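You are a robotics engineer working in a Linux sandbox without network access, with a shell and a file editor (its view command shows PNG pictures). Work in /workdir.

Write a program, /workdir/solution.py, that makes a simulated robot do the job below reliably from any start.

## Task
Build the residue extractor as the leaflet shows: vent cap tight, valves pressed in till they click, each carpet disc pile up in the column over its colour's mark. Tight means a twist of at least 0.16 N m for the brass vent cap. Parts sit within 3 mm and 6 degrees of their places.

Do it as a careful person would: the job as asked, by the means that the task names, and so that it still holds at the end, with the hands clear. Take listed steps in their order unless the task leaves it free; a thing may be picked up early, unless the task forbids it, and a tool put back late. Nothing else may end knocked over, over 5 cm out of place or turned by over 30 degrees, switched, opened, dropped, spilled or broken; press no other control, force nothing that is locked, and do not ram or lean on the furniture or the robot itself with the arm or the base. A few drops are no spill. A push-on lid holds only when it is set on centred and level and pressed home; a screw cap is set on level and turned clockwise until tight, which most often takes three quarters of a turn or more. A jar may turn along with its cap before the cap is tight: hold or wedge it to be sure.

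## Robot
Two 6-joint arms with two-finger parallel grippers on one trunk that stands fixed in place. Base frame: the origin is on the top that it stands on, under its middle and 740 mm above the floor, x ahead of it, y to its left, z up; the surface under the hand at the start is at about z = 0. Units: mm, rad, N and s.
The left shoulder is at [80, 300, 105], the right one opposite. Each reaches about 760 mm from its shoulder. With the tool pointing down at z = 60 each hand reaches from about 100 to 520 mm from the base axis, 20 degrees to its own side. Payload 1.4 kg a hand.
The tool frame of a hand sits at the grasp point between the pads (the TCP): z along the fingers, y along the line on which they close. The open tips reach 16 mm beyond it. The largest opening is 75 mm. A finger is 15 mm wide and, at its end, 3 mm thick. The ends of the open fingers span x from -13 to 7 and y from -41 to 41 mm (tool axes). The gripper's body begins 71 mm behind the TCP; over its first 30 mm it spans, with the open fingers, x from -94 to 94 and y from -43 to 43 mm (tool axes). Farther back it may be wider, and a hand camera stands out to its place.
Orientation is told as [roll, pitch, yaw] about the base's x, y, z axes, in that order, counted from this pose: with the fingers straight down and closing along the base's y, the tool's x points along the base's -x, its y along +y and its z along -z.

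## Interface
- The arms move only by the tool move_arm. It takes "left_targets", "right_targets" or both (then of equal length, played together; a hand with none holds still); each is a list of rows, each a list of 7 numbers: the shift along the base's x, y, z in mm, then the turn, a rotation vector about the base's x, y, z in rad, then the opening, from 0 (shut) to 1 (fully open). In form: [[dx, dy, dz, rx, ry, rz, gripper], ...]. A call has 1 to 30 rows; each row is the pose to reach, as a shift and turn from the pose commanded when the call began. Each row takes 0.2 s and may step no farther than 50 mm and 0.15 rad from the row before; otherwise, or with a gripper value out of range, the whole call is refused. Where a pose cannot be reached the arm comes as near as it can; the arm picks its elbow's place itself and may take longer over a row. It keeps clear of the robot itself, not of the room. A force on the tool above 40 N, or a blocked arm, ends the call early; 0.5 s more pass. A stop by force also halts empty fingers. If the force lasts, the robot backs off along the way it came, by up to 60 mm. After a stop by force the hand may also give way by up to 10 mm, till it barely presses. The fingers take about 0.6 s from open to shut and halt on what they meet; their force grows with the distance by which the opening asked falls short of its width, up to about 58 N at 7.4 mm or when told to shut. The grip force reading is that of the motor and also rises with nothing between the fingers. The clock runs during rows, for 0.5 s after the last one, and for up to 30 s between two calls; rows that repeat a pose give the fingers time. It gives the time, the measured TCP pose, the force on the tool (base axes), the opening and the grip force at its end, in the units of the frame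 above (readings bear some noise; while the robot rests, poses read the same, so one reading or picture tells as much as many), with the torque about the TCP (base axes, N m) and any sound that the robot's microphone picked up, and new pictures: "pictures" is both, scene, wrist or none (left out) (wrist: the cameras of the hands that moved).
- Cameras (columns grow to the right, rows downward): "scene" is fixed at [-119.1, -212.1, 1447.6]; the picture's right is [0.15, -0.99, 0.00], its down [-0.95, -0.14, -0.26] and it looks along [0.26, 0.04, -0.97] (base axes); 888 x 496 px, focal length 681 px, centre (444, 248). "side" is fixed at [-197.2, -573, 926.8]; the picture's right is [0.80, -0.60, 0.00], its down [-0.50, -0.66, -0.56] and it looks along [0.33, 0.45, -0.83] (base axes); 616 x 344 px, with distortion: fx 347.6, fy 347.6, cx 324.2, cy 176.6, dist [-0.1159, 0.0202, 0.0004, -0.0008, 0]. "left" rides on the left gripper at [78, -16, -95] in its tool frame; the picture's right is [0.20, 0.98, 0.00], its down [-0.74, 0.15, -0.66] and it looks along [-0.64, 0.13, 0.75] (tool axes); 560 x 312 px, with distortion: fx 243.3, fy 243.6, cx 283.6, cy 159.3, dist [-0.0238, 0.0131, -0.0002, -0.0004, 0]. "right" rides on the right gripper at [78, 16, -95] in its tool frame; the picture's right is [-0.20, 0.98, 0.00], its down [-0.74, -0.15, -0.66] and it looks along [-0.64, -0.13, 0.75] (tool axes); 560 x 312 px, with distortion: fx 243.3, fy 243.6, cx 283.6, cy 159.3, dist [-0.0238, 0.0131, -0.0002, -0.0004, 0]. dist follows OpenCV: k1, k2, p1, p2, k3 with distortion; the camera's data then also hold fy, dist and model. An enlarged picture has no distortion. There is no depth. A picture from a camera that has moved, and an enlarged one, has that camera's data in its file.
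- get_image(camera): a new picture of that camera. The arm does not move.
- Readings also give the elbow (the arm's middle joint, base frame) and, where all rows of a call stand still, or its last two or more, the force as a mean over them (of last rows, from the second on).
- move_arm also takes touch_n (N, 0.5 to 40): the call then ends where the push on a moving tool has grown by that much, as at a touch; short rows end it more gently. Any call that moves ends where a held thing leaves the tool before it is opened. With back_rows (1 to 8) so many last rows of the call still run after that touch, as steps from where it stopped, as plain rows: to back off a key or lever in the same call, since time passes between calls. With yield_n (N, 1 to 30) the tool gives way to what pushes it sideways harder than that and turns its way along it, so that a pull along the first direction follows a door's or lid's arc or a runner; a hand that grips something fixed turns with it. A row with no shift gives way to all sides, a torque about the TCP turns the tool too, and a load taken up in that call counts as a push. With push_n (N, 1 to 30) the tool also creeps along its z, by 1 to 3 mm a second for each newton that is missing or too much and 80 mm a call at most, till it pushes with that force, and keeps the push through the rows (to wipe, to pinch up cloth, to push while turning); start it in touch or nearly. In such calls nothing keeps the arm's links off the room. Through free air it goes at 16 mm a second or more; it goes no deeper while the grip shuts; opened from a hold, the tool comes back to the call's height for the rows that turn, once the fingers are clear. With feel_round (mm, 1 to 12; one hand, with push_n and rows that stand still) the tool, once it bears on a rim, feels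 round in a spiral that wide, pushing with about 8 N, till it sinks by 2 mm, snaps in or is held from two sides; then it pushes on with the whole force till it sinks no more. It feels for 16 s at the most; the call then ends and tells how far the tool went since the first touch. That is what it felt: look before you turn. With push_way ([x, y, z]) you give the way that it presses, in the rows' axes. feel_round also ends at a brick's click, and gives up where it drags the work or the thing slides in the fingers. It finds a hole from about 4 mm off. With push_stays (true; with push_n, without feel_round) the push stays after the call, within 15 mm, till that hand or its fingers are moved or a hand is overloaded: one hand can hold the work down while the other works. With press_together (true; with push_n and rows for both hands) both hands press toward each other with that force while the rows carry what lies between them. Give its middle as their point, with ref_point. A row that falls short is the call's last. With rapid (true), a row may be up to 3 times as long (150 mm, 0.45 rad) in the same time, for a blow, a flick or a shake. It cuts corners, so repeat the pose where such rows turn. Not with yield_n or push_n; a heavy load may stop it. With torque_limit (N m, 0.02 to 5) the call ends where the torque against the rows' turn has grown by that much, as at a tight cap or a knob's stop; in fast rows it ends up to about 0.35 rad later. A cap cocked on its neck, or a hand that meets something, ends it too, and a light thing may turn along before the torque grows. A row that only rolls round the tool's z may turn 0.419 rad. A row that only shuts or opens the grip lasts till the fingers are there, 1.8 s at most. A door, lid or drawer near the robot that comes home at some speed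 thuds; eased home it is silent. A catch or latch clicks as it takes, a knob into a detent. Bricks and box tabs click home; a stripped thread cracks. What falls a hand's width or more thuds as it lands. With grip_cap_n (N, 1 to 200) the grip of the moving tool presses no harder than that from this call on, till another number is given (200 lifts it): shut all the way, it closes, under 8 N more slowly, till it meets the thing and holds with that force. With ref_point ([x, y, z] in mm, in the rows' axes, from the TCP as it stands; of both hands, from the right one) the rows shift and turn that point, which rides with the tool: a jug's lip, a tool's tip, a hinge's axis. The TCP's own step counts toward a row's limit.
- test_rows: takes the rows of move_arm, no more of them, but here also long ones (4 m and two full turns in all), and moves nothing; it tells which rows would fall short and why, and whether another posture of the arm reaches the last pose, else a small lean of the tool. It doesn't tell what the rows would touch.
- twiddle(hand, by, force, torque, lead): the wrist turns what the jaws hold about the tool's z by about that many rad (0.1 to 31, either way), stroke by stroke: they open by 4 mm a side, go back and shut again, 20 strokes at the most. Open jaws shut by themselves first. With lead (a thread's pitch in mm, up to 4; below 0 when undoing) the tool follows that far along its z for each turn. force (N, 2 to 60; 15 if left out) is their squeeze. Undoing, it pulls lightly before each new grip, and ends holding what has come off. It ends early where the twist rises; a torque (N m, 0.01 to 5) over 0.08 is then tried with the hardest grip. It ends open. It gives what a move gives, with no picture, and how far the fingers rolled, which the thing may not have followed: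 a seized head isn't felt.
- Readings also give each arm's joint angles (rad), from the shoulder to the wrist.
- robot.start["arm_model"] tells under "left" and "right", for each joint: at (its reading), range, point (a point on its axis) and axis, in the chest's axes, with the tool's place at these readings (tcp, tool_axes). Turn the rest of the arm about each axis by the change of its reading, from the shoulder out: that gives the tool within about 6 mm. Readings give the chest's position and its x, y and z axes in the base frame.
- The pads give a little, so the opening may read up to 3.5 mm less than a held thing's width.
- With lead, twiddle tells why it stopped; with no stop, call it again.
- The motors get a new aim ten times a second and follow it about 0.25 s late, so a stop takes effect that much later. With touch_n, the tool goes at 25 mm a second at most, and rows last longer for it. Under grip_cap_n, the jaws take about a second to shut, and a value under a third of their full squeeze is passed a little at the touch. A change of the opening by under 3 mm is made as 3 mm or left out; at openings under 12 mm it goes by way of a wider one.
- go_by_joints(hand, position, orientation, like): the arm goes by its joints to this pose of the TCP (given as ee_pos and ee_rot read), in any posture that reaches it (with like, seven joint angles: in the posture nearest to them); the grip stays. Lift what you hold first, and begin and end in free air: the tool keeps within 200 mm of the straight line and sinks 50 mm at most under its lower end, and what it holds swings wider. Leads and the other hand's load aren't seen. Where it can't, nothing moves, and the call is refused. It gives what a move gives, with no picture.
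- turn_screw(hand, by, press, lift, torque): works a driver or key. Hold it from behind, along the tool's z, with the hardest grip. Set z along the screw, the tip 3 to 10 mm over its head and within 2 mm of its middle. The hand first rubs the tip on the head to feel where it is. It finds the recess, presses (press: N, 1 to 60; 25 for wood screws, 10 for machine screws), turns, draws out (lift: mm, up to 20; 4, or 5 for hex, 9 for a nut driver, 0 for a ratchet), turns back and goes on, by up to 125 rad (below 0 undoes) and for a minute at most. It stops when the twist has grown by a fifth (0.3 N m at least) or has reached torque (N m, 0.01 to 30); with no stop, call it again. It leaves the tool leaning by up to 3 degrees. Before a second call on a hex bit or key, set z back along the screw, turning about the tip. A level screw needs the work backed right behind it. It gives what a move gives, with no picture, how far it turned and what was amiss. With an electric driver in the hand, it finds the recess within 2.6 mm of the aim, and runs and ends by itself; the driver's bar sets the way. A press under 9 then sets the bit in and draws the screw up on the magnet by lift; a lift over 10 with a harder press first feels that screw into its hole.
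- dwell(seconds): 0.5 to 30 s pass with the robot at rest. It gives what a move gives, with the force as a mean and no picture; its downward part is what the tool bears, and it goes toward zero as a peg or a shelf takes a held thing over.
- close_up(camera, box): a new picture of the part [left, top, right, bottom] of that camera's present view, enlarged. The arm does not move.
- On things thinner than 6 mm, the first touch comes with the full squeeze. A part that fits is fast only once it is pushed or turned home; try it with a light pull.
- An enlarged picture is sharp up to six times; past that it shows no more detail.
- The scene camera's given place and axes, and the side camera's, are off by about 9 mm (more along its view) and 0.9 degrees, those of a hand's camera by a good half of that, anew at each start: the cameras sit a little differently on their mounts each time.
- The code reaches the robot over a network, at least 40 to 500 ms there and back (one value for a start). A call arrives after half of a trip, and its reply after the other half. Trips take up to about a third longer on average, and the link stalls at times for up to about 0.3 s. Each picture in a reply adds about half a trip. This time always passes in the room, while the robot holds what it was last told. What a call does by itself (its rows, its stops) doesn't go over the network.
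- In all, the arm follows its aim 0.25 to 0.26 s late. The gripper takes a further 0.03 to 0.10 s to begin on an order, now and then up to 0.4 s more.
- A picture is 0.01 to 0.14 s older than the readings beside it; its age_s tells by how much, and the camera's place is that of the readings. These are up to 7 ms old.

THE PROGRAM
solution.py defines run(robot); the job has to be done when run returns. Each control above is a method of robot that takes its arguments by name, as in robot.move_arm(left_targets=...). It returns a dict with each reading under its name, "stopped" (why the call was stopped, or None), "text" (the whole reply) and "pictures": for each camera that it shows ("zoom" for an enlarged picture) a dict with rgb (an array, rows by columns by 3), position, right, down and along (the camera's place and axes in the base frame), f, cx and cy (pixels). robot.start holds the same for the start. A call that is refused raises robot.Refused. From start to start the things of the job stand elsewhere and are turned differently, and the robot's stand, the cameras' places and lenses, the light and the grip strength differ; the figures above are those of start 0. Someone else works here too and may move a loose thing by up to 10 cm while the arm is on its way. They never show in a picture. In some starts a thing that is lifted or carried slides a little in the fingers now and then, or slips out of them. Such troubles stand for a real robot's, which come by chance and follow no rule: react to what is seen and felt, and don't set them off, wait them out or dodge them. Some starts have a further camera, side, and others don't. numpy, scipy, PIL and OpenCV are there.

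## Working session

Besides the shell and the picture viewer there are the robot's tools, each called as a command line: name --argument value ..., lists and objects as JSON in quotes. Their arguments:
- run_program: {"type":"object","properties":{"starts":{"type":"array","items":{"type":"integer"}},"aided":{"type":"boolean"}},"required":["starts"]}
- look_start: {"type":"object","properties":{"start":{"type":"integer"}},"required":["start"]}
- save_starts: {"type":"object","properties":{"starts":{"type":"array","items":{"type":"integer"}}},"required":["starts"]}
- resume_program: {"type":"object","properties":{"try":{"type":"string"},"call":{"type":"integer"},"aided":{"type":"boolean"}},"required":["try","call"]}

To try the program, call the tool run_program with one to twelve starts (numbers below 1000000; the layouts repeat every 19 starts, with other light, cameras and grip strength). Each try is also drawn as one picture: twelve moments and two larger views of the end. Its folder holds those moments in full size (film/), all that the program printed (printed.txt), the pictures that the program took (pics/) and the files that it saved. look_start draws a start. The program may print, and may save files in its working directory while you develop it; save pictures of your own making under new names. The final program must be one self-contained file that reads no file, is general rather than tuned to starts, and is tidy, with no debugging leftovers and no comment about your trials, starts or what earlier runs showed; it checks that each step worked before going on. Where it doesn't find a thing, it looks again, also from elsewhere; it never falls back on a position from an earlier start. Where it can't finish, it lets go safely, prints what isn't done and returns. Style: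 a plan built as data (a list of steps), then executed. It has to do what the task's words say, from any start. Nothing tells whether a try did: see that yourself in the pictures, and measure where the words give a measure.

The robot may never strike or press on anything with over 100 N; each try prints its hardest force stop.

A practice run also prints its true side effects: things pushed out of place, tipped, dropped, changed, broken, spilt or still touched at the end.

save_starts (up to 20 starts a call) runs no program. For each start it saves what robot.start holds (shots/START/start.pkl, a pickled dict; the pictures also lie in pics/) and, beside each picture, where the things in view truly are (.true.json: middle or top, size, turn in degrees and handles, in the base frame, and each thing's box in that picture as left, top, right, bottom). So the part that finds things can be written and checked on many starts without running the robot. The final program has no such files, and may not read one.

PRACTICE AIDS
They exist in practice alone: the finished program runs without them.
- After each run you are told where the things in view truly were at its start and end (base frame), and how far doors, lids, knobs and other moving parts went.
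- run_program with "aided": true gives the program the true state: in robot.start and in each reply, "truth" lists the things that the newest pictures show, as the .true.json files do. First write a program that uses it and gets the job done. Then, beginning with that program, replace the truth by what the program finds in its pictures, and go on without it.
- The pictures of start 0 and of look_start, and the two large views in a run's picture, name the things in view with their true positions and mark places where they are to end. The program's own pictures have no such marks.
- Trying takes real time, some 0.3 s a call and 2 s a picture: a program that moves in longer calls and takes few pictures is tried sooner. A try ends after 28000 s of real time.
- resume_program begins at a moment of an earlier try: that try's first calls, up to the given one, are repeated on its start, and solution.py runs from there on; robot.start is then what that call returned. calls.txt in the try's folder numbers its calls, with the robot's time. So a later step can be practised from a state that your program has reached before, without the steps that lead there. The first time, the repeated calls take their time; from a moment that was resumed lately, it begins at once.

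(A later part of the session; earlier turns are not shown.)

```bash
cd /workdir; cat src/p4_vision.py
```

```text
# ------------------------------------------------------- fitting to pictures

def camera_pose(picture):
    left, _, right = np.linalg.svd(np.c_[picture["right"], picture["down"], picture["along"]])
    return frame(picture["position"], left @ right)


class View:
    """An undistorted picture, and the node of the camera that took it."""

    def __init__(self, picture, camera):
        self.camera, self.focal = camera, float(picture["f"])
        self.centre = np.array([picture["cx"], picture["cy"]]) - 0.5
        image = np.ascontiguousarray(picture["rgb"][:, :, :3])
        self.size = np.array(image.shape[1::-1])
        if "dist" in picture:
            ideal = np.array([[self.focal, 0, self.centre[0]], [0, self.focal, self.centre[1]], [0, 0, 1]])
            real = ideal.copy()
            real[1, 1] = picture["fy"]
            maps = cv2.initUndistortRectifyMap(real, np.array(picture["dist"]), None, ideal,
                                               image.shape[1::-1], cv2.CV_32FC1)
            image = cv2.remap(image, *maps, cv2.INTER_CUBIC, borderMode=cv2.BORDER_REPLICATE)
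        self.image = image
        self.smooth = cv2.GaussianBlur(image.astype(np.float32), (0, 0), 0.8)
        self.levels = {}

    @property
    def eye(self):
        return self.camera.pose[:3, 3]

    @cached_property
    def flattened(self):
        """The view with its light and shade all but evened out, so that colours make the edges."""
        flat = copy(self)
        flat.smooth, flat.levels = self.smooth * (120 / (self.smooth.mean(2, keepdims=True) + 12)) ** 0.8, {}
        return flat

    def project(self, points):
        """Pixels and depths of points."""
        local = carry(inverse(self.camera.pose), points)
        return local[..., :2] / np.maximum(local[..., 2:], 5) * self.focal + self.centre, local[..., 2]

    def rays(self, pixels):
        flat = (np.asarray(pixels, float) - self.centre) / self.focal
        return np.concatenate([flat, np.ones_like(flat[..., :1])], -1) @ self.camera.pose[:3, :3].T

    def inside(self, pixels, border=3):
        return ((pixels > border) & (pixels < self.size - 1 - border)).all(-1)

    def scale(self, point):
        """Pixels per mm at a point."""
        return self.focal / max(60.0, float(self.project(point)[1]))

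    def level(self, shrink):
        """The picture shrunk by a whole factor: colours, edge directions, noise."""
        if shrink not in self.levels:
            small = self.smooth
            if shrink > 1:
                width, height = self.size // shrink
                small = cv2.resize(small[:height * shrink, :width * shrink], (width, height),
                                   interpolation=cv2.INTER_AREA)
                small = cv2.GaussianBlur(small, (0, 0), 0.6)
            gx, gy = (cv2.Sobel(small, -1, *order, scale=1 / 8) for order in ((1, 0), (0, 1)))
            xx, yy, xy = (cv2.transform(g, np.full((1, 3), 1 / 3)) for g in (gx * gx, gy * gy, gx * gy))
            noise = 0.6 + 1.6 * math.sqrt(np.percentile((xx + yy)[::4, ::4], 40))
            ways = np.dstack([xx - yy, 2 * xy]) / (xx + yy + noise ** 2)[..., None]
            self.levels[shrink] = small, cv2.GaussianBlur(ways, (0, 0), 0.8), noise
        return self.levels[shrink]

    def edge_peaks(self, pixels, normals, reach, shrink):
        """Offsets and weights of the edges met along each normal."""
        image, ways, noise = self.level(shrink)
        half = math.ceil(reach / shrink) + 2
        steps = np.arange(-half, half + 1)
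        places = ((pixels + 0.5) / shrink - 0.5)[:, None] + normals[:, None] * steps[:, None]
        along = normals[:, None, ::-1] * [-1.3, 1.3]
        profile = sum(sample(image, places + side * along) for side in (-1, 0, 1)) / 3
        slope = np.sqrt(((profile[:, 2:] - profile[:, :-2]) ** 2).mean(2)) / 2
        before, peak, after = slope[:, :-2], slope[:, 1:-1], slope[:, 2:]
        way = sample(ways, places[:, 2:-2])
        agreement = (way * doubled(normals)[:, None]).sum(2) / (norm(way, axis=2) + 1e-6)
        weights = ((peak >= before) & (peak > after)) * peak ** 2 / (peak ** 2 + noise ** 2)
        weights *= np.clip(2 * agreement - 1, 0, 1) * (0.8 + 0.12 * np.log1p(peak))
        fraction = np.clip(0.5 * (before - after) / (before - 2 * peak + after - 1e-6), -0.5, 0.5)
        return (steps[2:-2] + fraction) * shrink, weights


def sample(image, pixels):
    return cv2.remap(image, pixels.astype(np.float32), None, cv2.INTER_LINEAR,
                     borderMode=cv2.BORDER_REPLICATE)


def doubled(normals):
    """Directions with their angle doubled, so that opposite ones are equal."""
    x, y = normals[..., 0], normals[..., 1]
    return np.stack([x * x - y * y, 2 * x * y], -1).astype(np.float32)


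def shift_scores(ways, pixels, normals, reach):
    """How well the edges agree with the picture at each shift up to the reach."""
    side, corners = 2 * reach + 1, np.round(pixels).astype(int) - reach
    scores = np.zeros((side, side), np.float32)
    if len(pixels):
        low = corners.min(0)
        size = (corners.max(0) - low + side).tolist()
        window = cv2.warpAffine(ways, np.c_[np.eye(2), -low], size, flags=cv2.INTER_NEAREST)
        first, second = cv2.split(window)
        for (x, y), (a, b) in zip((corners - low).tolist(), (doubled(normals) / len(pixels)).tolist()):
            scores += a * first[y:y + side, x:x + side] + b * second[y:y + side, x:x + side]
    return scores


def peaks(scores, count, apart):
    """The highest local maxima of a map as (value, column, row)."""
    top = cv2.dilate(scores, np.ones((2 * apart + 1,) * 2, np.uint8))
    rows, columns = np.nonzero((scores >= top) & (scores > 0))
    order = np.argsort(-scores[rows, columns])[:count]
    return [(float(scores[rows[i], columns[i]]), columns[i], rows[i]) for i in order]


class Trace:
    """The edges of a shape that a view can see, as points with image normals."""

    def __init__(self, view, shape, pose, blockers, spacing=4.0, most=360, cropped=True):
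        self.view, self.pivot = view, carry(pose, shape.middle)
        step = spacing / view.scale(self.pivot)
        points, ways = shape.edges(carry(inverse(pose), view.eye), step)
        points, ways = carry(pose, points), ways @ pose[:3, :3].T
        pixels, depths = view.project(points)
        run = view.project(points + 0.1 * ways)[0] - pixels
        length = norm(run, axis=1)
        framed = view.inside(pixels) if cropped else True
        seen = np.flatnonzero(framed & (depths > 20) & (length * depths > 0.03 * view.focal))
        seen = seen[::1 + len(seen) // (2 * most)]
        seen = seen[~shape.solids.moved(pose).grown(-0.3).hide(points[seen], view.eye)]
        bare = len(seen)
        seen = seen[~blockers.hide(points[seen], view.eye)]
        self.open_share = len(seen) / max(bare, 1)
        self.points, self.pixels = points[seen], pixels[seen]
        self.normals = run[seen, ::-1] * [1, -1] / length[seen, None]

    def __len__(self):
        return len(self.points)

    def offset(self, move):
        """How far, in mm and on average, a move of the shape shifts its edges in the picture."""
        shifts = self.view.project(carry(move, self.points))[0] - self.pixels
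        return np.abs((shifts * self.normals).sum(1)).mean() / self.view.scale(self.pivot)

    def motion(self):
        """Pixel motion of each point with a twist about the pivot (n x 2 x 6)."""
        camera = self.view.camera.pose
        local = carry(inverse(camera), self.points)
        slant = local[:, :2, None] / local[:, 2:, None]
        shift = (camera[:3, :2].T - slant * camera[:3, 2]) * self.view.focal / local[:, 2:, None]
        return np.concatenate([shift, np.cross((self.points - self.pivot)[:, None], shift)], 2)


@dataclass
class Fit:
    """A fitted pose, the information behind it, the mm to a pixel (grain), the spread of its edges,
    and the share of them that were found: of all (support), and in the least found direction (weakest)."""
    pose: np.ndarray
    support: float = 0.0
    count: int = 0
    twist: np.ndarray = None
    information: np.ndarray = None
    pull: np.ndarray = None
    surprise: float = 0.0
    weakest: float = 0.0
    grain: float = 1.0
    spread: float = 1.0

    @property
    def merit(self):
        return (2 * self.support + self.weakest) / 3 - 0.004 * self.surprise


def rough_twists(trace, prior, count, coarse):
    """Likely starts for a fit, and their blur: a search within the prior."""
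    motion = trace.motion()
    centroid = motion.mean(0)
    spread = centroid @ prior @ centroid.T + np.eye(2) * 1e-3
    extent = float(norm(trace.pixels.std(0)))
    reach = 3.2 * math.sqrt(np.linalg.eigvalsh(spread)[1])
    shrink = max(coarse, min(4, round(min(extent / 22, reach / 6))))
    gain = prior @ centroid.T @ np.linalg.inv(spread)
    values, vectors = np.linalg.eigh(prior - gain @ centroid @ prior)
    rest = vectors * np.sqrt(np.maximum(values, 0))
    _, sizes, modes = np.linalg.svd(np.einsum("ni,nij->nj", trace.normals, motion) @ rest, False)
    grids = []
    for size, most in zip(sizes / math.sqrt(len(trace)), (4, 1)):
        steps = min(most, int(2.2 * size / (1.8 * shrink) + 0.4))
        grids.append(np.arange(-steps, steps + 1) * 2.2 / (steps + 0.5))
    reach = int(np.clip(reach / shrink + 1, 2, 70))
    shifts = np.moveaxis(np.mgrid[-reach:reach + 1, -reach:reach + 1][::-1], 0, -1) * shrink
    cost = np.einsum("...i,ij,...j", shifts, np.linalg.inv(spread + np.eye(2) * shrink ** 2), shifts)
    some, found = slice(None, None, 1 + len(trace) // 110), []
    for mix in itertools.product(*grids):
        twist = rest @ (modes[:2].T @ mix)
        pixels = (trace.pixels[some] + motion[some] @ twist + 0.5) / shrink - 0.5
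        scores = shift_scores(trace.view.level(shrink)[1], pixels, trace.normals[some], reach)
        scores *= np.exp(-0.012 * (cost + np.dot(mix, mix))).astype(np.float32)
        found += [(value, shifts[y, x], twist + gain @ shifts[y, x]) for value, x, y in peaks(scores, count, 2)]
    chosen = []
    for value, shift, twist in sorted(found, key=lambda item: -item[0]):
        if all(norm(shift - other) > 2.5 * shrink and value > 0.7 * best for best, other, _ in chosen):
            chosen.append((value, shift, twist))
    return [twist for _, _, twist in chosen[:count]] or [np.zeros(6)], 2.4 * shrink


def refine(view, shape, start, prior, blockers, twist, blur, coarse):
    """Draws the model's edges onto those of the picture, coarse to fine."""
    pivot, stiffness = carry(start, shape.middle), np.linalg.inv(prior)
    finest = max(0.9 * coarse, 0.22 * view.scale(pivot))
    blur = max(blur, 1.5 * finest)
    for width in [*np.geomspace(blur, finest, 1 + math.ceil(math.log(blur / finest) / 0.45)), finest]:
        trace = Trace(view, shape, nudged(start, twist, pivot), blockers)
        if len(trace) < 12:
            return Fit(start)
        slopes = np.einsum("ni,nij->nj", trace.normals, trace.motion())
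        offsets, weights = view.edge_peaks(trace.pixels, trace.normals, 2.5 * width, max(coarse, int(width / 2.2)))
        change = np.zeros(6)
        for _ in range(3):
            at = slopes @ change
            match = weights * np.exp(-0.5 * ((offsets - at[:, None]) / width) ** 2)
            target = (match ** 3 * offsets).sum(1) / ((match ** 3).sum(1) + 1e-12)
            trust = np.minimum(match.max(1), 1)
            weighted = slopes.T * trust / (1.5 * width) ** 2
            information, pull = weighted @ slopes, weighted @ (target - at)
            step = np.linalg.solve(information + stiffness, pull - stiffness @ (twist + change))
            change, pull = change + step, pull - information @ step
        twist = twist + change
    shares = eigh(trace.normals.T * trust @ trace.normals, trace.normals.T @ trace.normals + np.eye(2))[0]
    grain = 1 / view.scale(pivot)
    return Fit(nudged(start, twist, pivot), float(trust.mean()), len(trace), twist, information, pull,
               float(twist @ stiffness @ twist), float(shares[0]), grain, norm(trace.pixels.std(0)) * grain)


def fit_shape(view, shape, start, prior, blockers, tries=3):
    """The best fit of a shape near a starting pose with the given covariance."""
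    view = view.flattened if shape.roughness else view
    trace = Trace(view, shape, start, blockers)
    if len(trace) < 12:
        return Fit(start)
    prior = prior + np.diag([1e-3] * 3 + [1e-7] * 3)
    coarse = max(1, round(shape.roughness * view.scale(trace.pivot)))
    twists, blur = rough_twists(trace, prior, tries, coarse)
    return max((refine(view, shape, start, prior, blockers, twist, blur, coarse) for twist in twists),
               key=lambda fit: fit.merit)


# ------------------------------------------------------------ Kalman filter

class Filter:
    """The joint covariance of the errors of all nodes."""

    def __init__(self):
        self.covariance, self.nodes = np.zeros((0, 0)), []

    def enrol(self, node, count):
        size = len(self.covariance)
        self.covariance = np.pad(self.covariance, (0, count))
        self.nodes.append(node)
        return slice(size, size + count)

    def fade(self, slot, sigmas, keep=0.0):
        """Keeps a share of what is known of some errors and renews the rest."""
        keep = np.broadcast_to(keep, len(sigmas))
        self.covariance[slot] *= keep[:, None]
        self.covariance[:, slot] *= keep
        self.covariance[slot, slot] += np.diag(np.square(sigmas) * (1 - keep ** 2))

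    def loosen(self, slot, sigmas):
        self.covariance[slot, slot] += np.diag(np.square(sigmas))

    def relation(self, node, camera, pivot):
        """How a node moves against a camera with the errors, and that covariance."""
        slopes = node.twists(pivot) - camera.twists(pivot)
        return slopes, slopes @ self.covariance @ slopes.T

    def absorb(self, node, camera, shape, fit, slack=1.0):
        """Takes in a fit that began at the node's present pose; with slack it counts for less."""
        start, eye = node.pose, camera.pose
        pivot = carry(start, shape.middle)
        slopes, prior = self.relation(node, camera, pivot)
        sight = pivot - eye[:3, 3]
        blur = math.hypot(0.11, 0.6 * fit.grain) * slack
        floor = np.diag([blur ** 2] * 3 + [(1.2 * blur / fit.spread) ** 2] * 3)
        floor[:3, :3] += np.outer(sight, sight) * ((0.5 * blur / fit.spread) ** 2 + 0.005 ** 2)
        soften = np.linalg.inv(np.eye(6) + fit.information @ floor)
        information = soften @ fit.information
        gain = self.covariance @ slopes.T @ np.linalg.inv(np.eye(6) + information @ prior)
        errors = gain @ soften @ (fit.information @ fit.twist + fit.pull)
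        self.correct(errors)
        reached = twist_between(start, eye @ inverse(camera.pose) @ node.pose, pivot)
        self.correct(gain @ information @ (slopes @ errors - reached))
        self.covariance -= gain @ information @ slopes @ self.covariance
        self.covariance = (self.covariance + self.covariance.T) / 2

    def correct(self, errors):
        for node in self.nodes:
            node.correct(errors[node.slot])


class Node:
    """An uncertain pose, given relative to a parent node or to the base frame."""

    def __init__(self, estimator, pose, sigmas, parent=None, middle=(0, 0, 0)):
        self.estimator, self.middle = estimator, middle
        self.slot = estimator.enrol(self, 6)
        self.put(pose, sigmas, parent)

    def put(self, pose, sigmas, parent=None):
        """Starts afresh from a pose; the sigmas are along the parent's axes."""
        self.parent, self.sigmas = parent, sigmas
        self.local = inverse(parent.pose) @ pose if parent else pose
        self.estimator.fade(self.slot, sigmas)

    @property
    def pose(self):
        return self.parent.pose @ self.local if self.parent else self.local

    @property
    def centre(self):
        return carry(self.pose, self.middle)

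    def twists(self, point):
        if self.parent:
            slopes, axes = self.parent.twists(point), self.parent.pose[:3, :3]
        else:
            slopes, axes = np.zeros((6, len(self.estimator.covariance))), np.eye(3)
        slopes[:, self.slot] = np.block([[axes, cross_matrix(self.centre - point) @ axes],
                                         [np.zeros((3, 3)), axes]])
        return slopes

    def correct(self, twist):
        self.local = nudged(self.local, twist, carry(self.local, self.middle))


class Wrist:
    """The tool of an arm: its joint readings plus a model of their errors.

    The error of a joint is a sum of five terms: an offset, two that vary with
    the angle, the backlash, and a remainder that is forgotten as the arm moves.
    """

    USUAL = np.array([0.0, 0.4, 1.5, 1.0, 0.0, 0.0])
    SIGMAS = np.radians(np.outer([1.4, 1.3, 0.7, 0.05, 0.16], np.ones(6))).ravel()
    BACKLASH = math.radians(0.12)

    def __init__(self, estimator, side, joints):
        self.estimator, self.side, self.joints = estimator, side, joints
        self.play, self.weights = np.zeros(6), np.outer([0, 0, 0, -0.6 * self.BACKLASH, 0], np.ones(6))
        self.slot = estimator.enrol(self, 30)
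        estimator.fade(self.slot, self.SIGMAS)
        self.correct(np.zeros(30))

    def terms(self, joints):
        away = joints - self.USUAL
        return np.stack(np.broadcast_arrays(1.0, np.sin(away), 1 - np.cos(away), self.play, 1.0), axis=-2)

    def error_at(self, joints):
        return (self.weights * self.terms(joints)).sum(-2)

    def reading_for(self, angles):
        return angles - self.error_at(angles - self.error_at(angles))

    def read(self, joints):
        moved = joints - self.joints
        moved[np.abs(moved) < 0.0004] = 0
        keep = np.ones((5, 6))
        keep[4] = np.exp(-np.sqrt(np.abs(moved) / 0.15 + np.abs(moved).sum() / 3))
        self.estimator.fade(self.slot, self.SIGMAS, keep.ravel())
        self.joints, self.play = joints, np.clip(self.play + moved / self.BACKLASH / 2, -1, 1)
        self.correct((self.weights * (keep - 1)).ravel())

    def loosen(self):
        self.estimator.loosen(self.slot, self.SIGMAS * np.repeat([0, 0, 0, 0, 1.5], 6))

    def twists(self, point):
        slopes = np.zeros((6, len(self.estimator.covariance)))
        twists = joint_twists(self.side, self.angles, point)
        slopes[:, self.slot] = np.tile(twists, 5) * self.terms(self.joints).ravel()
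        return slopes

    def correct(self, errors):
        self.weights = self.weights + errors.reshape(5, 6)
        self.angles = self.joints + self.error_at(self.joints)
        self.pose = tool_pose(self.side, self.angles)
```

```bash
cd /workdir; cat src/p5_body.py src/p6_search.py
```

```text
# ------------------------------------------------------- the robot's own body

FULL_OPENING = 75.0
FINGER_TIP, FINGER_FRONT = 15.5, 7.0


def finger_back(z):
    return np.interp(z, (-60, -50, -40, -20, 0, FINGER_TIP), (-96, -90, -66, -42, -20, -6))


def finger_thickness(z):
    return np.interp(z, (-60, -42, -12, FINGER_TIP), (27, 20, 7.7, 2.8))


@lru_cache(maxsize=64)
def finger_shape(opening):
    """The fingers as the hand's own camera sees them, in the tool frame."""
    tip, outer, knee = (5.8, 0.1, 14.3), (6.5, 2.8, 14.9), (6.6, 7.7, -13.4)
    heel, waist = (-6.4, 0.1, 14), [(6.6, 1.4, -13.4), (-29.2, 0.7, -13.4), (-29.2, 5, -13.4)]
    root = list(itertools.product((7, -70), (3, 28), (-62,)))
    shape = Shape().box((-98, 12), (-43, 43), (-86, -61))
    for sign in (-1, 1):
        def placed(*corners):
            return (np.array(corners) + [0, opening / 2, 0]) * [1, sign, 1]
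        shape.line(*placed((6.9, 19.7, -43), knee, outer, tip, heel, (-36.3, 0.8, -22)))
        shape.bulk(placed(tip, outer, knee, heel, (-6.4, 2.8, 14), *waist))
        shape.bulk(placed(knee, *waist, *root))
    return shape


@lru_cache(maxsize=64)
def finger_balls(opening):
    balls = []
    for z in (14, 11, 7.5, 3.5, -1, -6, -12, -19, -28, -38, -50):
        radius = finger_thickness(z) / 2
        back, front = finger_back(z) + radius, FINGER_FRONT - radius
        for x in (back, *spaced([back], [front], 2 * radius + 1)[:, 0]):
            balls += [(x, sign * (opening / 2 + radius), z, radius) for sign in (-1, 1)]
    return np.array(balls)


@lru_cache(maxsize=2)
def palm_balls(side):
    rail = [(x, y, -73, 16) for x in (-85, -64, -43, -22, -1) for y in (-31, -10, 10, 31)]
    motor = [(-44, 0, -105, 34), (-44, 0, -135, 34), (-86, 0, -103, 20), (-44, 0, -166, 40)]
    stalk = [(x, -side * x / 5, -121, 14) for x in (-5, 15, 35, 55)]
    return np.array(rail + motor + stalk + [(84, -17 * side, -108, 22)], float)


UPPER_ARM = np.array([(0, 0, 0, 48), (-4, 0, 50, 46)] + [(-4, 0, z, 38) for z in np.linspace(100, 264, 4)])
FOREARM = np.array([(-60, 0, z, 38) for z in np.linspace(30, 245, 6)])
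WRIST_MOTOR = np.array([(x, y, z, 19.0) for x in (-54, -77)
                        for y, z in ((0, 87), (15, 77), (-15, 77), (12, 58), (-12, 58), (0, 44))])


def link_balls(frames):
    """Balls along the upper arm (first six), the forearm and the motor beside the wrist."""
    return np.vstack([carry_balls(pose, balls) for pose, balls in zip(frames[1:], (UPPER_ARM, FOREARM, WRIST_MOTOR))])


def arm_balls(side, joints, opening):
    frames = joint_frames(side, joints)
    hand = np.vstack([palm_balls(side), finger_balls(round(opening))[::3] + [0, 0, 0, 4]])
    return np.vstack([link_balls(frames), carry_balls(frames[-1], hand)])


def ball_gap(one, other):
    apart = norm(one[:, None, :3] - other[:, :3], axis=2)
    return float((apart - one[:, 3:] - other[:, 3]).min())


def ball_solids(balls):
    """Solids that enclose the balls."""
    planes = np.repeat(Shape().box((-1, 1), (-1, 1), (-1, 1)).solids.planes, len(balls), axis=0)
    planes[..., 3] = -np.einsum("nfi,ni->nf", planes[..., :3], balls[:, :3]) - balls[:, 3:]
    return Solids(planes, balls * [1, 1, 1, 1.25], np.ones(len(balls), bool))


def stand_shape():
    """The trunk, which leans back, and the turrets of the arms."""
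    shape = Shape().turned((48, 0), (48, 32), (36, 32), (30, 105))
    for heights in ((100, 250), (250, 400), (400, 550), (550, 750)):
        shape.bulk([(x + 33 - z / 3, y, z) for x in (-22, 22) for y in (-22, 22) for z in heights])
    for side in SIDES.values():
        x, y, _ = arm_root(side)
        shape.turned((38, 0), (38, 50), (50, 60), (50, 145), at=(x, y))
    return shape


STAND = stand_shape().solids
KEEP_OUT = np.array([(60, 300 * side + y, 36.5, 42) for side in SIDES.values() for y in range(-72, 73, 24)]
                    + [(32 * math.cos(angle), 32 * math.sin(angle), 30, 30) for angle in np.arange(0, 6.2, 0.7)]
                    + [(0.38 * (72 - z), 0, z, 35) for z in range(60, 480, 30)])
# --------------------------------------------------------- searching a picture

RESTING_TILTS = {"valve": (90, 0, 180), "column": (0, 82, 180), "vial": (0, 90),
                 "disc": (0, 180, 90), "cap": (0, 180, 90)}
COLOURFUL = ("valve", "disc", "cap")
SPOTS = np.array([(x, y, 0.0) for x in range(-20, 800, 20) for y in range(-940, 760, 20)
                  if math.hypot(x - 60, abs(y) - 300) < 720])


def resting(kind, tilt, yaw=0.0):
    """The pose of a part that rests on the table with its middle over the origin."""
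    shape, pose = SHAPES[kind], turn(2, yaw) @ turn(1, math.radians(tilt))
    x, y, _ = carry(pose, shape.middle)
    return shifted(pose, (-x, -y, -carry(pose, shape.corners)[:, 2].min()))


def overhead(view, spots, height, grain):
    """The view as if its camera looked straight down: a shift on the table is one in it."""
    low, high = spots[:, :2].min(0), spots[:, :2].max(0)
    size = ((high - low) / grain).astype(int) + 1
    flat = np.mgrid[:size[0], :size[1]].T * grain * [1, -1] + [low[0], high[1]]
    pixels, depths = view.project(np.dstack([flat, np.full(flat.shape[:2], height)]))
    source = cv2.GaussianBlur(view.image, (0, 0), 0.4 * grain * view.scale(spots.mean(0)))
    centre = (view.eye[:2] - flat[0, 0]) * [1, -1] / grain + 0.5
    top = View({"rgb": sample(source, pixels), "f": (view.eye[2] - height) / grain, "cx": centre[0], "cy": centre[1]},
               SimpleNamespace(pose=frame(view.eye, np.diag([1.0, -1.0, -1.0]))))
    top.level(1)[1][~view.inside(pixels) | (depths < 20)] = 0
    return top


def busy_spots(view, spots, kind):
    """Those of the spots near which the picture has edges and, if the part has them, colours."""
    image, ways, _ = view.level(2)
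    sign = norm(ways, axis=2) > 0.5
    if kind in COLOURFUL:
        balanced = image / view.camera.white + 1
        sign &= np.ptp(balanced, axis=2) > 0.17 * balanced.max(2)
    size = 2 * int(8 * view.scale(spots.mean(0))) + 1
    share = cv2.blur(sign.astype(np.float32), (size, size))
    return spots[sample(share, view.project(spots + UP * 10)[0][None] / 2)[0] > 0.02]


def likely_poses(view, kind, spots):
    """Resting poses near the spots, those first at which the part's edges match best."""
    shape, found = SHAPES[kind], []
    grain, border = float(np.clip(shape.radius / 28, 0.9, 4)), shape.radius * 1.6 + 25
    for tilt in RESTING_TILTS.get(kind, (0,)):
        height = carry(resting(kind, tilt), shape.middle)[2]
        top = overhead(view, np.vstack([spots - border, spots + border]), height, grain)
        reach = float(np.clip(1.3 * grain * (view.eye[2] - height) / height, 20, 40 * grain))
        period = np.pi if kind in ("rack", "lid", "plate", "strip") else 2 * np.pi
        upright = kind in RESTING_TILTS and tilt % 180 == 0
        yaws = np.linspace(0, period, 1 if upright else int(period * shape.radius / grain / 4), endpoint=False)
        rests = [resting(kind, tilt, yaw) for yaw in yaws if kind != "leaflet" or math.cos(yaw) > 0.2]
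        blocks = (spots - spots.min(0)) // (2 * reach)
        for block in np.unique(blocks, axis=0):
            near = spots[(blocks == block).all(1)]
            place, steps = (near.min(0) + near.max(0)) / 2, int((np.ptp(near, axis=0).max() / 2 + 14) / grain)
            maps = []
            for rest in rests:
                trace = Trace(top, shape, shifted(rest, place), NOTHING, 3.0, 50, cropped=False)
                scores = shift_scores(top.level(1)[1], trace.pixels, trace.normals, steps)
                maps.append(scores * min(1, len(trace) / 25))
            for value, x, y in peaks(np.max(maps, axis=0), 3, 6):
                rest = rests[int(np.argmax([scores[y, x] for scores in maps]))]
                found.append((value, shifted(rest, place + np.array([x - steps, steps - y, 0]) * grain)))
    return [pose for value, pose in sorted(found, key=lambda item: -item[0]) if value > 0.2]


def chroma(colour):
    return np.asarray(colour, float) / np.mean(colour)


def tint_of(colour):
    """The name of a colour that is given relative to the table around it."""
    name = min(TINTS, key=lambda name: norm(chroma(colour) - chroma(TINTS[name])))
    if name == "grey":
        return "white" if colour.mean() > 1.08 else "dark" if colour.mean() < 0.75 else "grey"
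    return name


def name_piles(colours):
    """Shares the names of the pile colours out among some colours, of which some may be None."""
    def mismatch(names):
        return sum(norm(chroma(colour) - chroma(TINTS[name])) ** 2
                   for colour, name in zip(colours, names) if colour is not None)

    return min(itertools.permutations(PILES, len(colours)), key=mismatch)


def colours_at(view, points, blockers):
    """The colours of those of the points that the view can see."""
    pixels, depths = view.project(points)
    seen = view.inside(pixels) & (depths > 20) & ~blockers.hide(points, view.eye)
    return sample(view.smooth, pixels[None])[0][seen] + 1.0


def table_white(view, blockers):
    """The colour cast of a camera, from the greyest spots of the table ahead."""
    colours = colours_at(view, SPOTS[norm(SPOTS - [300, 0, 0], axis=1) < 420], blockers)
    colours = np.vstack([np.ones(3), colours / colours.mean(1, keepdims=True)])
    return np.median(colours[np.argsort(colours.std(1))[:len(colours) * 2 // 3 + 1]], axis=0)


def bare_table(view, blockers):
    """The spots at which a view shows the grey or blue top of the bench, rather than a wall."""
    grid = np.mgrid[-200:780:20, -960:980:20, 0:1][..., 0].T.astype(float)
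    pixels, depths = view.project(grid)
    colours = (sample(view.smooth, pixels) + 1) / view.camera.white
    seen = view.inside(pixels) & (depths > 50)
    seen[seen] = ~blockers.hide(grid[seen], view.eye)
    level = colours.mean(2)
    tints = colours / level[..., None]
    grey = (norm(tints - 1, axis=2) < 0.06) & (level > 0.45 * np.percentile(np.r_[level[seen], 0], 75))
    table = seen & (grey | (tints[..., 2] - tints[..., 0] > 0.3))
    return grid[cv2.erode(table.astype(np.uint8), np.ones((3, 3), np.uint8), borderValue=0) > 0]


def patch_colours(view, shape, pose, blockers):
    """The colour of each patch of a shape; None where too little of it shows."""
    blockers = Solids.join([blockers, shape.solids.moved(pose).grown(-0.5)])
    angles = np.arange(0, 2 * np.pi, 0.15)
    around = np.c_[np.cos(angles), np.sin(angles), 0 * angles] * (shape.radius + 12)
    table = colours_at(view, around + carry(pose, shape.middle) * [1, 1, 0], blockers)
    light = view.camera.white * (np.median(table.mean(1)) if len(table) > 4 else np.median(view.smooth[::8, ::8]))
    found = []
    for spots, _ in shape.patches:
        points, normals = carry(pose, spots[:, :3]), spots[:, 3:] @ pose[:3, :3].T
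        facing = normals @ unit(view.eye - points.mean(0)) > 0.4
        colours = colours_at(view, points[facing], blockers) if facing.any() else []
        found.append(np.median(colours, axis=0) / light if len(colours) >= 8 else None)
    return found


def colour_checks(view, shape, pose, blockers):
    """For each patch of a shape that shows, whether it has the right colour."""
    colours = patch_colours(view, shape, pose, blockers)
    return [tint_of(colour) in tints for colour, (_, tints) in zip(colours, shape.patches) if colour is not None]


def has_its_colours(view, shape, pose, blockers):
    return set(colour_checks(view, shape, pose, blockers)) == {True}
```

```bash
cd /workdir; cat src/p7_hand.py src/p8_planner.py
```

```text
# ------------------------------------------------------------ driving an arm

WEIGHTS = {"rack": 0.8, "lid": 1.6, "cap": 0.4}


class Trouble(Exception):
    """A step that did not go as it should."""


class Hand:
    """One arm with its gripper and camera.

    The joints stick and trail their aim. So the aim leads each joint by its
    friction band while it moves, and returns to the band's middle at rest.
    """

    BAND = np.array([0.009, 0.018, 0.019, 0.02, 0.019, 0.014])
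    RESPONSE = np.array([0.38, 0.55, 0.55, 0.33, 0.33, 0.38])
    STIFFNESS = np.array([80.0, 80.0, 80.0, 10.0, 10.0, 10.0]) * 1000

    def __init__(self, cell, name):
        self.cell, self.name, self.side = cell, name, SIDES[name]
        start = cell.robot.start
        self.wrist = Wrist(cell.filter, self.side, self.read_joints(start))
        self.camera = Node(cell.filter, camera_pose(start["pictures"][name]),
                           [4.5] * 3 + [0.005] * 3, self.wrist, (0, 0, 0))
        self.lens = View(start["pictures"][name], self.camera)
        self.leads = np.array([-self.BAND, self.BAND])
        self.squeeze = None
        self.load, self.load_width, self.mishaps = None, 0.0, []
        self.read(start)
        self.aim, self.grip = self.wrist.joints, self.opening

    def read_joints(self, reply):
        """Joint angles, from their coarse readings sharpened by the tool's pose."""
        a, b, _, c, d, e, f = reply[self.name + "_joint angles"]
        joints = np.array([-self.side * a, b, c, d, -self.side * (e - np.pi / 2), -self.side * f])
        axes = Rotation.from_euler("xyz", reply[self.name + "_ee_rot"]).as_matrix() @ FINGERS_DOWN
        told, pose = frame(reply[self.name + "_ee_pos"], axes), tool_pose(self.side, joints)
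        weights = np.repeat([0.006, 1.0], 3)
        slopes = joint_twists(self.side, joints, pose[:3, 3]) * weights[:, None]
        miss = twist_between(pose, told, pose[:3, 3]) * weights
        return joints + np.linalg.solve(slopes.T @ slopes + np.eye(6), slopes.T @ miss)

    def read(self, reply):
        self.wrist.read(self.read_joints(reply))
        self.opening = float(reply[self.name + "_opening"])

    @property
    def pose(self):
        return self.wrist.pose

    @property
    def joints(self):
        return self.wrist.angles

    @property
    def fingers(self):
        return finger_shape(round(max(self.opening, self.load_width), 1)).solids.moved(self.pose).grown(0.7)

    @property
    def solids(self):
        balls = [link_balls(joint_frames(self.side, self.joints)), carry_balls(self.pose, palm_balls(self.side))]
        return Solids.join([self.fingers, ball_solids(np.vstack(balls))])

    @property
    def load_balls(self):
        return self.load and carry_balls(self.load.local, self.load.shape.balls)

    @property
    def sag(self):
        return self.sag_at(self.joints)

    def sag_at(self, joints):
        if not self.load:
            return np.zeros(6)
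        return self.bias(joints, UP * WEIGHTS.get(self.load.kind, 0.1), carry(self.load.local, self.load.middle))

    @property
    def rest_aim(self):
        return self.wrist.joints + self.leads.mean(0) + self.sag

    def room(self, joints):
        """How far true joint angles, or their readings, are from the nearest stop."""
        return np.minimum(joint_room(joints), joint_room(self.wrist.reading_for(joints)))

    def take_aim(self):
        """Tells the arm to stay where it is, after which its aim is known."""
        self.aim = a, b, c, d, e, f = within_stops(self.rest_aim)
        pose = tool_pose(self.side, self.aim)
        angles = Rotation.from_matrix(pose[:3, :3] @ FINGERS_DOWN).as_euler("xyz")
        posture = np.array([-self.side * a, b, 0, c, d, np.pi / 2 - self.side * e, -self.side * f])
        with suppress(Trouble):
            self.cell.call("go_by_joints", hand=self.name, position=pose[:3, 3].tolist(),
                           orientation=angles.tolist(), like=posture.tolist())

    def send(self, aims, **options):
        """Runs through the joint aims, a row each, split where a row is too long."""
        aims = within_stops(aims)
        stops, last = [], tool_pose(self.side, self.aim)
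        for start, end in zip([self.aim, *aims], aims):
            for count in itertools.count(1):
                part = [start + (end - start) * (i + 1) / count for i in range(count)]
                poses = [tool_pose(self.side, aim) for aim in part]
                steps = np.array([twist_between(a, b, a[:3, 3]) for a, b in zip([last, *poses], poses)])
                if norm(steps[:, :3], axis=1).max() < 48 and norm(steps[:, 3:], axis=1).max() < 0.145:
                    break
            stops, last = stops + list(zip(part, poses)), poses[-1]
        if self.squeeze:
            options["grip_cap_n"] = self.squeeze
        for first in range(0, len(stops), 30):
            batch, origin = stops[first:first + 30], tool_pose(self.side, self.aim)
            rows = [self.row(origin, pose, self.grip) for _, pose in batch]
            reply = self.cell.call("move_arm", **{self.name + "_targets": rows}, **options)
            self.aim = batch[-1][0]
            if reply["stopped"]:
                self.aim = self.wrist.joints
                raise Trouble(f"the {self.name} arm was stopped: {reply['stopped']}")

    def objection(self, path, opening):
        """How the robot, which keeps clear of itself, takes some joint angles:
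        0 if they are free, 0.5 if they leave no play at their end, infinite if it won't follow them."""
        path = [self.wrist.reading_for(joints) for joints in path[-12:]]
        aloft = np.r_[path[0][0], 0.0, 1.3, 1.0, 0.0, path[0][5]]
        lead_in = [*np.linspace(self.aim, aloft, 7)[1:], *np.linspace(aloft, path[0], 7)[1:-1]]
        poses = [tool_pose(self.side, joints) for joints in lead_in + path]
        play = [shifted(poses[-1], (x, y, -3)) for x, y in ((7, 0), (0, 7), (-7, 0), (0, -7))]
        rows = [self.row(tool_pose(self.side, self.aim), pose, opening) for pose in poses + play]
        short = re.search(r"fall short: row ([\d, ]+)", self.cell.call("test_rows", **{self.name + "_targets": rows})["text"])
        rows = [int(row) for row in re.findall(r"\d+", short[1])] if short else []
        return max([0.0] + [math.inf if row <= len(poses) else 0.5 for row in rows if row > len(lead_in)])

    @staticmethod
    def row(origin, pose, opening):
        return [*twist_between(origin, pose, origin[:3, 3]).tolist(), min(1.0, opening / FULL_OPENING)]

    def bias(self, joints, force, point=(0, 0, 0)):
        """The shift of the aim that makes a point in the tool frame push with a force."""
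        place = carry(tool_pose(self.side, joints), point)
        return joint_twists(self.side, joints, place)[:3].T @ force / self.STIFFNESS

    def glide(self, path, hold=3, free=True, force=None, point=(0, 0, 0), relax=True):
        """Follows true joint angles and comes to rest at the last of them."""
        path = [self.wrist.reading_for(joints) for joints in path]
        aims, way, last = [], np.zeros(6), self.wrist.joints
        for joints in path:
            moving = np.abs(joints - last) > 0.0008
            way, last = np.where(moving, np.sign(joints - last), way), np.where(moving, joints, last)
            aims.append(joints + self.leads.mean(0) + way * (self.leads[1] - self.leads[0]) / 2)
        aims += [aims[-1]] * (hold - 1) + [path[-1] + self.leads.mean(0)] * relax
        if force is not None:
            aims = [aim + self.bias(aim, force, point) for aim in aims]
        aims = [aim + self.sag_at(aim) for aim in aims]
        self.send(aims)
        miss = path[-1] - self.wrist.joints
        if free and np.abs(miss).max() > 0.04:
            self.take_aim()
            self.send([*spaced(self.aim, aims[-2], 0.05), aims[-2], aims[-1]])
            if np.abs(path[-1] - self.wrist.joints).max() > 0.05:
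                self.take_aim()
                raise Trouble(f"the {self.name} arm did not get where it was sent")
        elif free and hold >= 3 and np.abs(miss).max() < 0.03:
            self.learn(way, 0.45 * np.clip(miss, -0.012, 0.012))

    def line(self, *targets, step=8.0):
        """Joint angles along straight lines through tool poses."""
        poses = []
        for start, end in zip([self.pose, *targets], targets):
            twists = spaced(np.zeros(6), twist_between(start, end, start[:3, 3]), [step] * 3 + [step / 120] * 3)
            poses += [nudged(start, twist, start[:3, 3]) for twist in twists]
        path = solve_joints(self.side, np.array(poses))
        if joint_room(path).min() < 0:
            raise Trouble(f"the {self.name} arm cannot keep to a straight line")
        return path

    def pulse(self, change):
        """A brief tug that moves stuck joints by a small, bounded amount."""
        way, before = np.sign(change), self.wrist.joints
        tug = np.where(way > 0, self.leads[1], self.leads[0]) + way * 0.003 + change / self.RESPONSE
        self.send([np.where(way != 0, before + self.sag + tug, self.rest_aim), self.rest_aim + change])
        short = (change - (self.wrist.joints - before)) / self.RESPONSE
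        self.learn(way, 0.7 * np.clip(short, -0.016, 0.016))

    def learn(self, way, shift):
        """Shifts the edges of the friction bands that the joints just ran on."""
        self.leads += shift * np.array([way < 0, way > 0]) + 0.4 * shift * np.array([way > 0, way < 0])
        middle, half = self.leads.mean(0), (self.leads[1] - self.leads[0]) / 2
        self.leads = np.clip(middle, -0.04, 0.04) + np.outer([-1, 1], np.clip(half, 0.6 * self.BAND, 1.7 * self.BAND))

    def small_step(self, point, twist, scales):
        """The joint change for a small twist about a point. It moves as few joints as
        will put the tool's turn right, since each one that comes unstuck lands a little off."""
        slopes = scales @ joint_twists(self.side, self.joints, point)
        wanted, best = scales @ twist, (math.inf, None)
        for used in map(np.array, itertools.product((0, 1), repeat=6)):
            part = slopes * used
            change = np.linalg.solve(part.T @ part + np.eye(6) * 100, part.T @ wanted)
            cost = np.sum((part @ change - wanted) ** 2) + np.sum((part * (0.0007 + 0.2 * np.abs(change))) ** 2)
            best = min(best, (cost + 100 * change @ change, change), key=lambda item: item[0])
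        if np.abs(slopes @ best[1] - wanted)[3:].max() < 0.9:
            return best[1]
        change = np.linalg.solve(slopes.T @ slopes + np.eye(6) * 30, slopes.T @ wanted)
        return change / max(1.0, np.abs(change).max() / 0.15)

    def steer(self, miss, scales, tries=7):
        """Nudges the arm till the scaled twist that miss() gives is within one.
        If that fails, it may have met something, and what it felt is not learnt."""
        leads = self.leads.copy()
        for attempt in range(tries):
            point, twist = miss()
            if np.abs(scales @ twist).max() < 1:
                return
            if attempt == 4 and np.abs(scales @ twist).max() > 4:
                self.leads = leads.copy()
                self.take_aim()
            change = self.small_step(point, twist, scales)
            if np.abs(change).max() > 0.016:
                self.glide([self.joints + change])
            elif change.any():
                self.pulse(change)
        if np.abs(scales @ miss()[1]).max() > 3:
            self.leads = leads

    @contextmanager
    def trying(self, tool):
        """Remembers the tool pose if there is trouble at it."""
        try:
            yield
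        except Trouble:
            self.mishaps.append(tool)
            raise

    def wariness(self, tools):
        """What tool poses cost for being like those at which there was trouble."""
        cost = np.zeros(tools.shape[:-2])
        for mishap in self.mishaps:
            near = norm(tools[..., :3, 3] - mishap[:3, 3], axis=-1) < 25
            cost += near * (0.7 + 2 * np.exp(-(norm(tools[..., :3, :3] - mishap[:3, :3], axis=(-2, -1)) / 0.6) ** 2))
        return cost

    def set_fingers(self, opening, squeeze=None):
        self.grip, self.squeeze = opening, squeeze or self.squeeze
        self.send([self.aim] * 2)
# ---------------------------------------------------------------- planning

class Room:
    """A convex outline on the table, within which there is known to be no wall."""

    def __init__(self):
        self.corners, self.walls = np.zeros((0, 2)), None

    def widen(self, places, radius=0.0):
        ways = np.array([(math.cos(angle), math.sin(angle)) for angle in np.arange(16) * np.pi / 8])
        rims = np.asarray(places)[:, None, :2] + np.reshape(radius, (-1, 1, 1)) * ways
        hull = ConvexHull(np.vstack([self.corners, *rims]))
        self.corners, self.walls = hull.points[hull.vertices], hull.equations

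    def clearance(self, balls):
        return 25.0 - (balls[:, :2] @ self.walls[:, :2].T + self.walls[:, 2] + balls[:, 3:]).max()


class Space:
    """What one arm has to keep clear of, with the other arm as it stands or in given postures."""

    def __init__(self, cell, hand, without=(), ceiling=0.0, postures=()):
        self.hand, self.side, self.ground, self.room = hand, hand.side, ceiling, cell.room
        self.solids = Solids.join([STAND] + [thing.solids for thing in cell.things
                                             if thing not in without and thing is not hand.load])
        other = cell.other(hand)
        self.other = np.vstack([arm_balls(other.side, joints, other.opening) for joints in postures or [other.joints]])

    def gaps(self, joints, opening, load=None, limit=25.0, floor=True):
        """How far the arm is from things, the floor, the robot's body, the other arm and the walls.
        A load is given as balls in the tool frame."""
        frames = joint_frames(self.side, joints)
        fingers = carry_balls(frames[-1], finger_balls(round(opening)))
        palm, links = carry_balls(frames[-1], palm_balls(self.side)), link_balls(frames)
        groups = [fingers, palm, links[5:]] + ([] if load is None else [carry_balls(frames[-1], load)])
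        things, balls = limit, np.vstack(groups)
        for group in groups:
            things = self.solids.clearance(group, things)
        low = balls if floor else np.vstack([palm, links[5:]])
        hand = np.vstack([fingers[::3] + [0, 0, 0, 6], palm])
        body = 7 + min(ball_gap(hand, np.vstack([KEEP_OUT, links[:6], self.other[:3]])), ball_gap(links[5:], KEEP_OUT))
        other = ball_gap(np.vstack([hand, links[4:]]), self.other[3:]) - 22
        return np.minimum(limit, [things, (low[:, 2] - low[:, 3]).min() - self.ground, body, other,
                                  self.room.clearance(balls)])

    def clearance(self, joints, opening, load=None, limit=25.0, floor=True):
        return self.gaps(joints, opening, load, limit, floor).min() if joint_room(joints) > 0 else -math.inf

    def headroom(self, tool, opening, load=None, least=0.0):
        """The height, from the least on, to which the tool should rise straight to be well clear."""
        best, most = least, -math.inf
        for rise in least + np.arange(0, 101, 10):
            joints = solve_joints(self.side, shifted(tool, UP * rise))
            if self.hand.room(joints) < 0.04:
                break
            gaps = self.gaps(joints, opening, load, 12.0)
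            if gaps[2:].min() < 0.8 and rise > least or gaps[0] < min(most, 0.8) - 1:
                break
            if gaps[:2].min() > most + 1:
                best, most = rise, gaps[:2].min()
        return best

    def route(self, start, goal, opening, load=None):
        """Joint waypoints from start to goal, well clear of everything, or None."""
        if joint_room(goal) < 0:
            return None
        ends = [(tool_pose(self.side, joints)[:3, 3], self.gaps(joints, opening, load)) for joints in (start, goal)]
        tightest = min(0.0, joint_room(start))

        @lru_cache(maxsize=None)
        def is_clear(a, b, margin):
            for joints in spaced(a, b, (0.03, 0.035, 0.04, 0.06, 0.08, 0.15)):
                place = tool_pose(self.side, joints)[:3, 3]
                needs = np.min([gaps - 1.5 + 0.15 * norm(place - end) for end, gaps in ends], axis=0)
                if (joint_room(joints) < tightest
                        or (self.gaps(joints, opening, load, margin) < np.minimum(needs, margin)).any()):
                    return False
            return True

        def raised(joints):
            yield joints
            for lift in (0.12, 0.25, 0.45, 0.7):
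                yield joints - np.eye(6)[1] * lift
                yield np.clip(joints + lift * np.array([0, -1.2, 0.5, 0.2, 0, 0]), JOINT_LOW + 0.1, JOINT_HIGH - 0.1)

        routes = [[start, a, b, goal] for a in raised(start) for b in raised(goal)]
        routes += [[start, a, np.r_[a[0], FOLDED[1:]], np.r_[b[0], FOLDED[1:]], b, goal]
                   for _, a, b, _ in routes]
        routes.sort(key=lambda way: norm(np.diff(way, axis=0) * [1, 1, 1, 0.6, 0.6, 0.4], axis=1).sum())
        for margin in (24.0, 10.0):
            for way in routes:
                legs = [(tuple(a), tuple(b)) for a, b in zip(way, way[1:]) if norm(b - a) > 1e-6]
                if all(is_clear(a, b, margin) for a, b in sorted(legs, key=lambda leg: math.dist(*leg))):
                    return [np.array(b) for _, b in legs]
        return None


FOLDED = np.array([0.0, -0.55, 2.15, 0.9, 0.0, 0.0])
PARKED, PARTS_HEIGHT = 0.6, 75.0


def posture_cost(hand, joints):
    room = hand.room(joints)
    cost = (8 * np.maximum(0, 0.3 - room) ** 2 + 0.25 * joints[..., 4] ** 2 + 0.06 * joints[..., 5] ** 2
            + 2 * np.maximum(0, 0.9 - joints[..., 2]) ** 2)
    return np.where(room > 0.06, cost, math.inf)


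VIEWPOINTS = np.array([
    turn(2, bearing) @ turn(1, math.radians(dip)) @ turn(0, roll) @ frame((-distance, 0, 0))
    @ frame(axes=[[0, 0, 1], [-1, 0, 0], [0, -1, 0]]) @ turn(0, -0.22)
    for bearing in np.arange(0, 6.28, 0.35) for dip in (23, 35, 48, 61, 74, 87)
    for roll in np.arange(0, 6.28, 0.524) for distance in (250, 320, 400, 500)])


def vantages(hand, point):
    """Joint angles from which a hand's camera sees a point past the fingers, its places, and costs."""
    tools = shifted(VIEWPOINTS, point) @ inverse(hand.camera.local)
    joints, sights = solve_joints(hand.side, tools), VIEWPOINTS[:, :3, 3]
    costs = (posture_cost(hand, joints) + hand.wariness(tools) + 0.15 * np.abs(joints - hand.joints).max(1)
             + norm(sights, axis=1) / 400)
    costs[tools[:, 2, 3] < PARTS_HEIGHT + 40] = math.inf
    return joints, point + sights, np.nan_to_num(costs, nan=math.inf, posinf=math.inf)


def from_above(joints, ways):
    """A preference for vantages that look down steeply."""
    return 4 * np.maximum(0, 0.86 - ways[:, 2])
```

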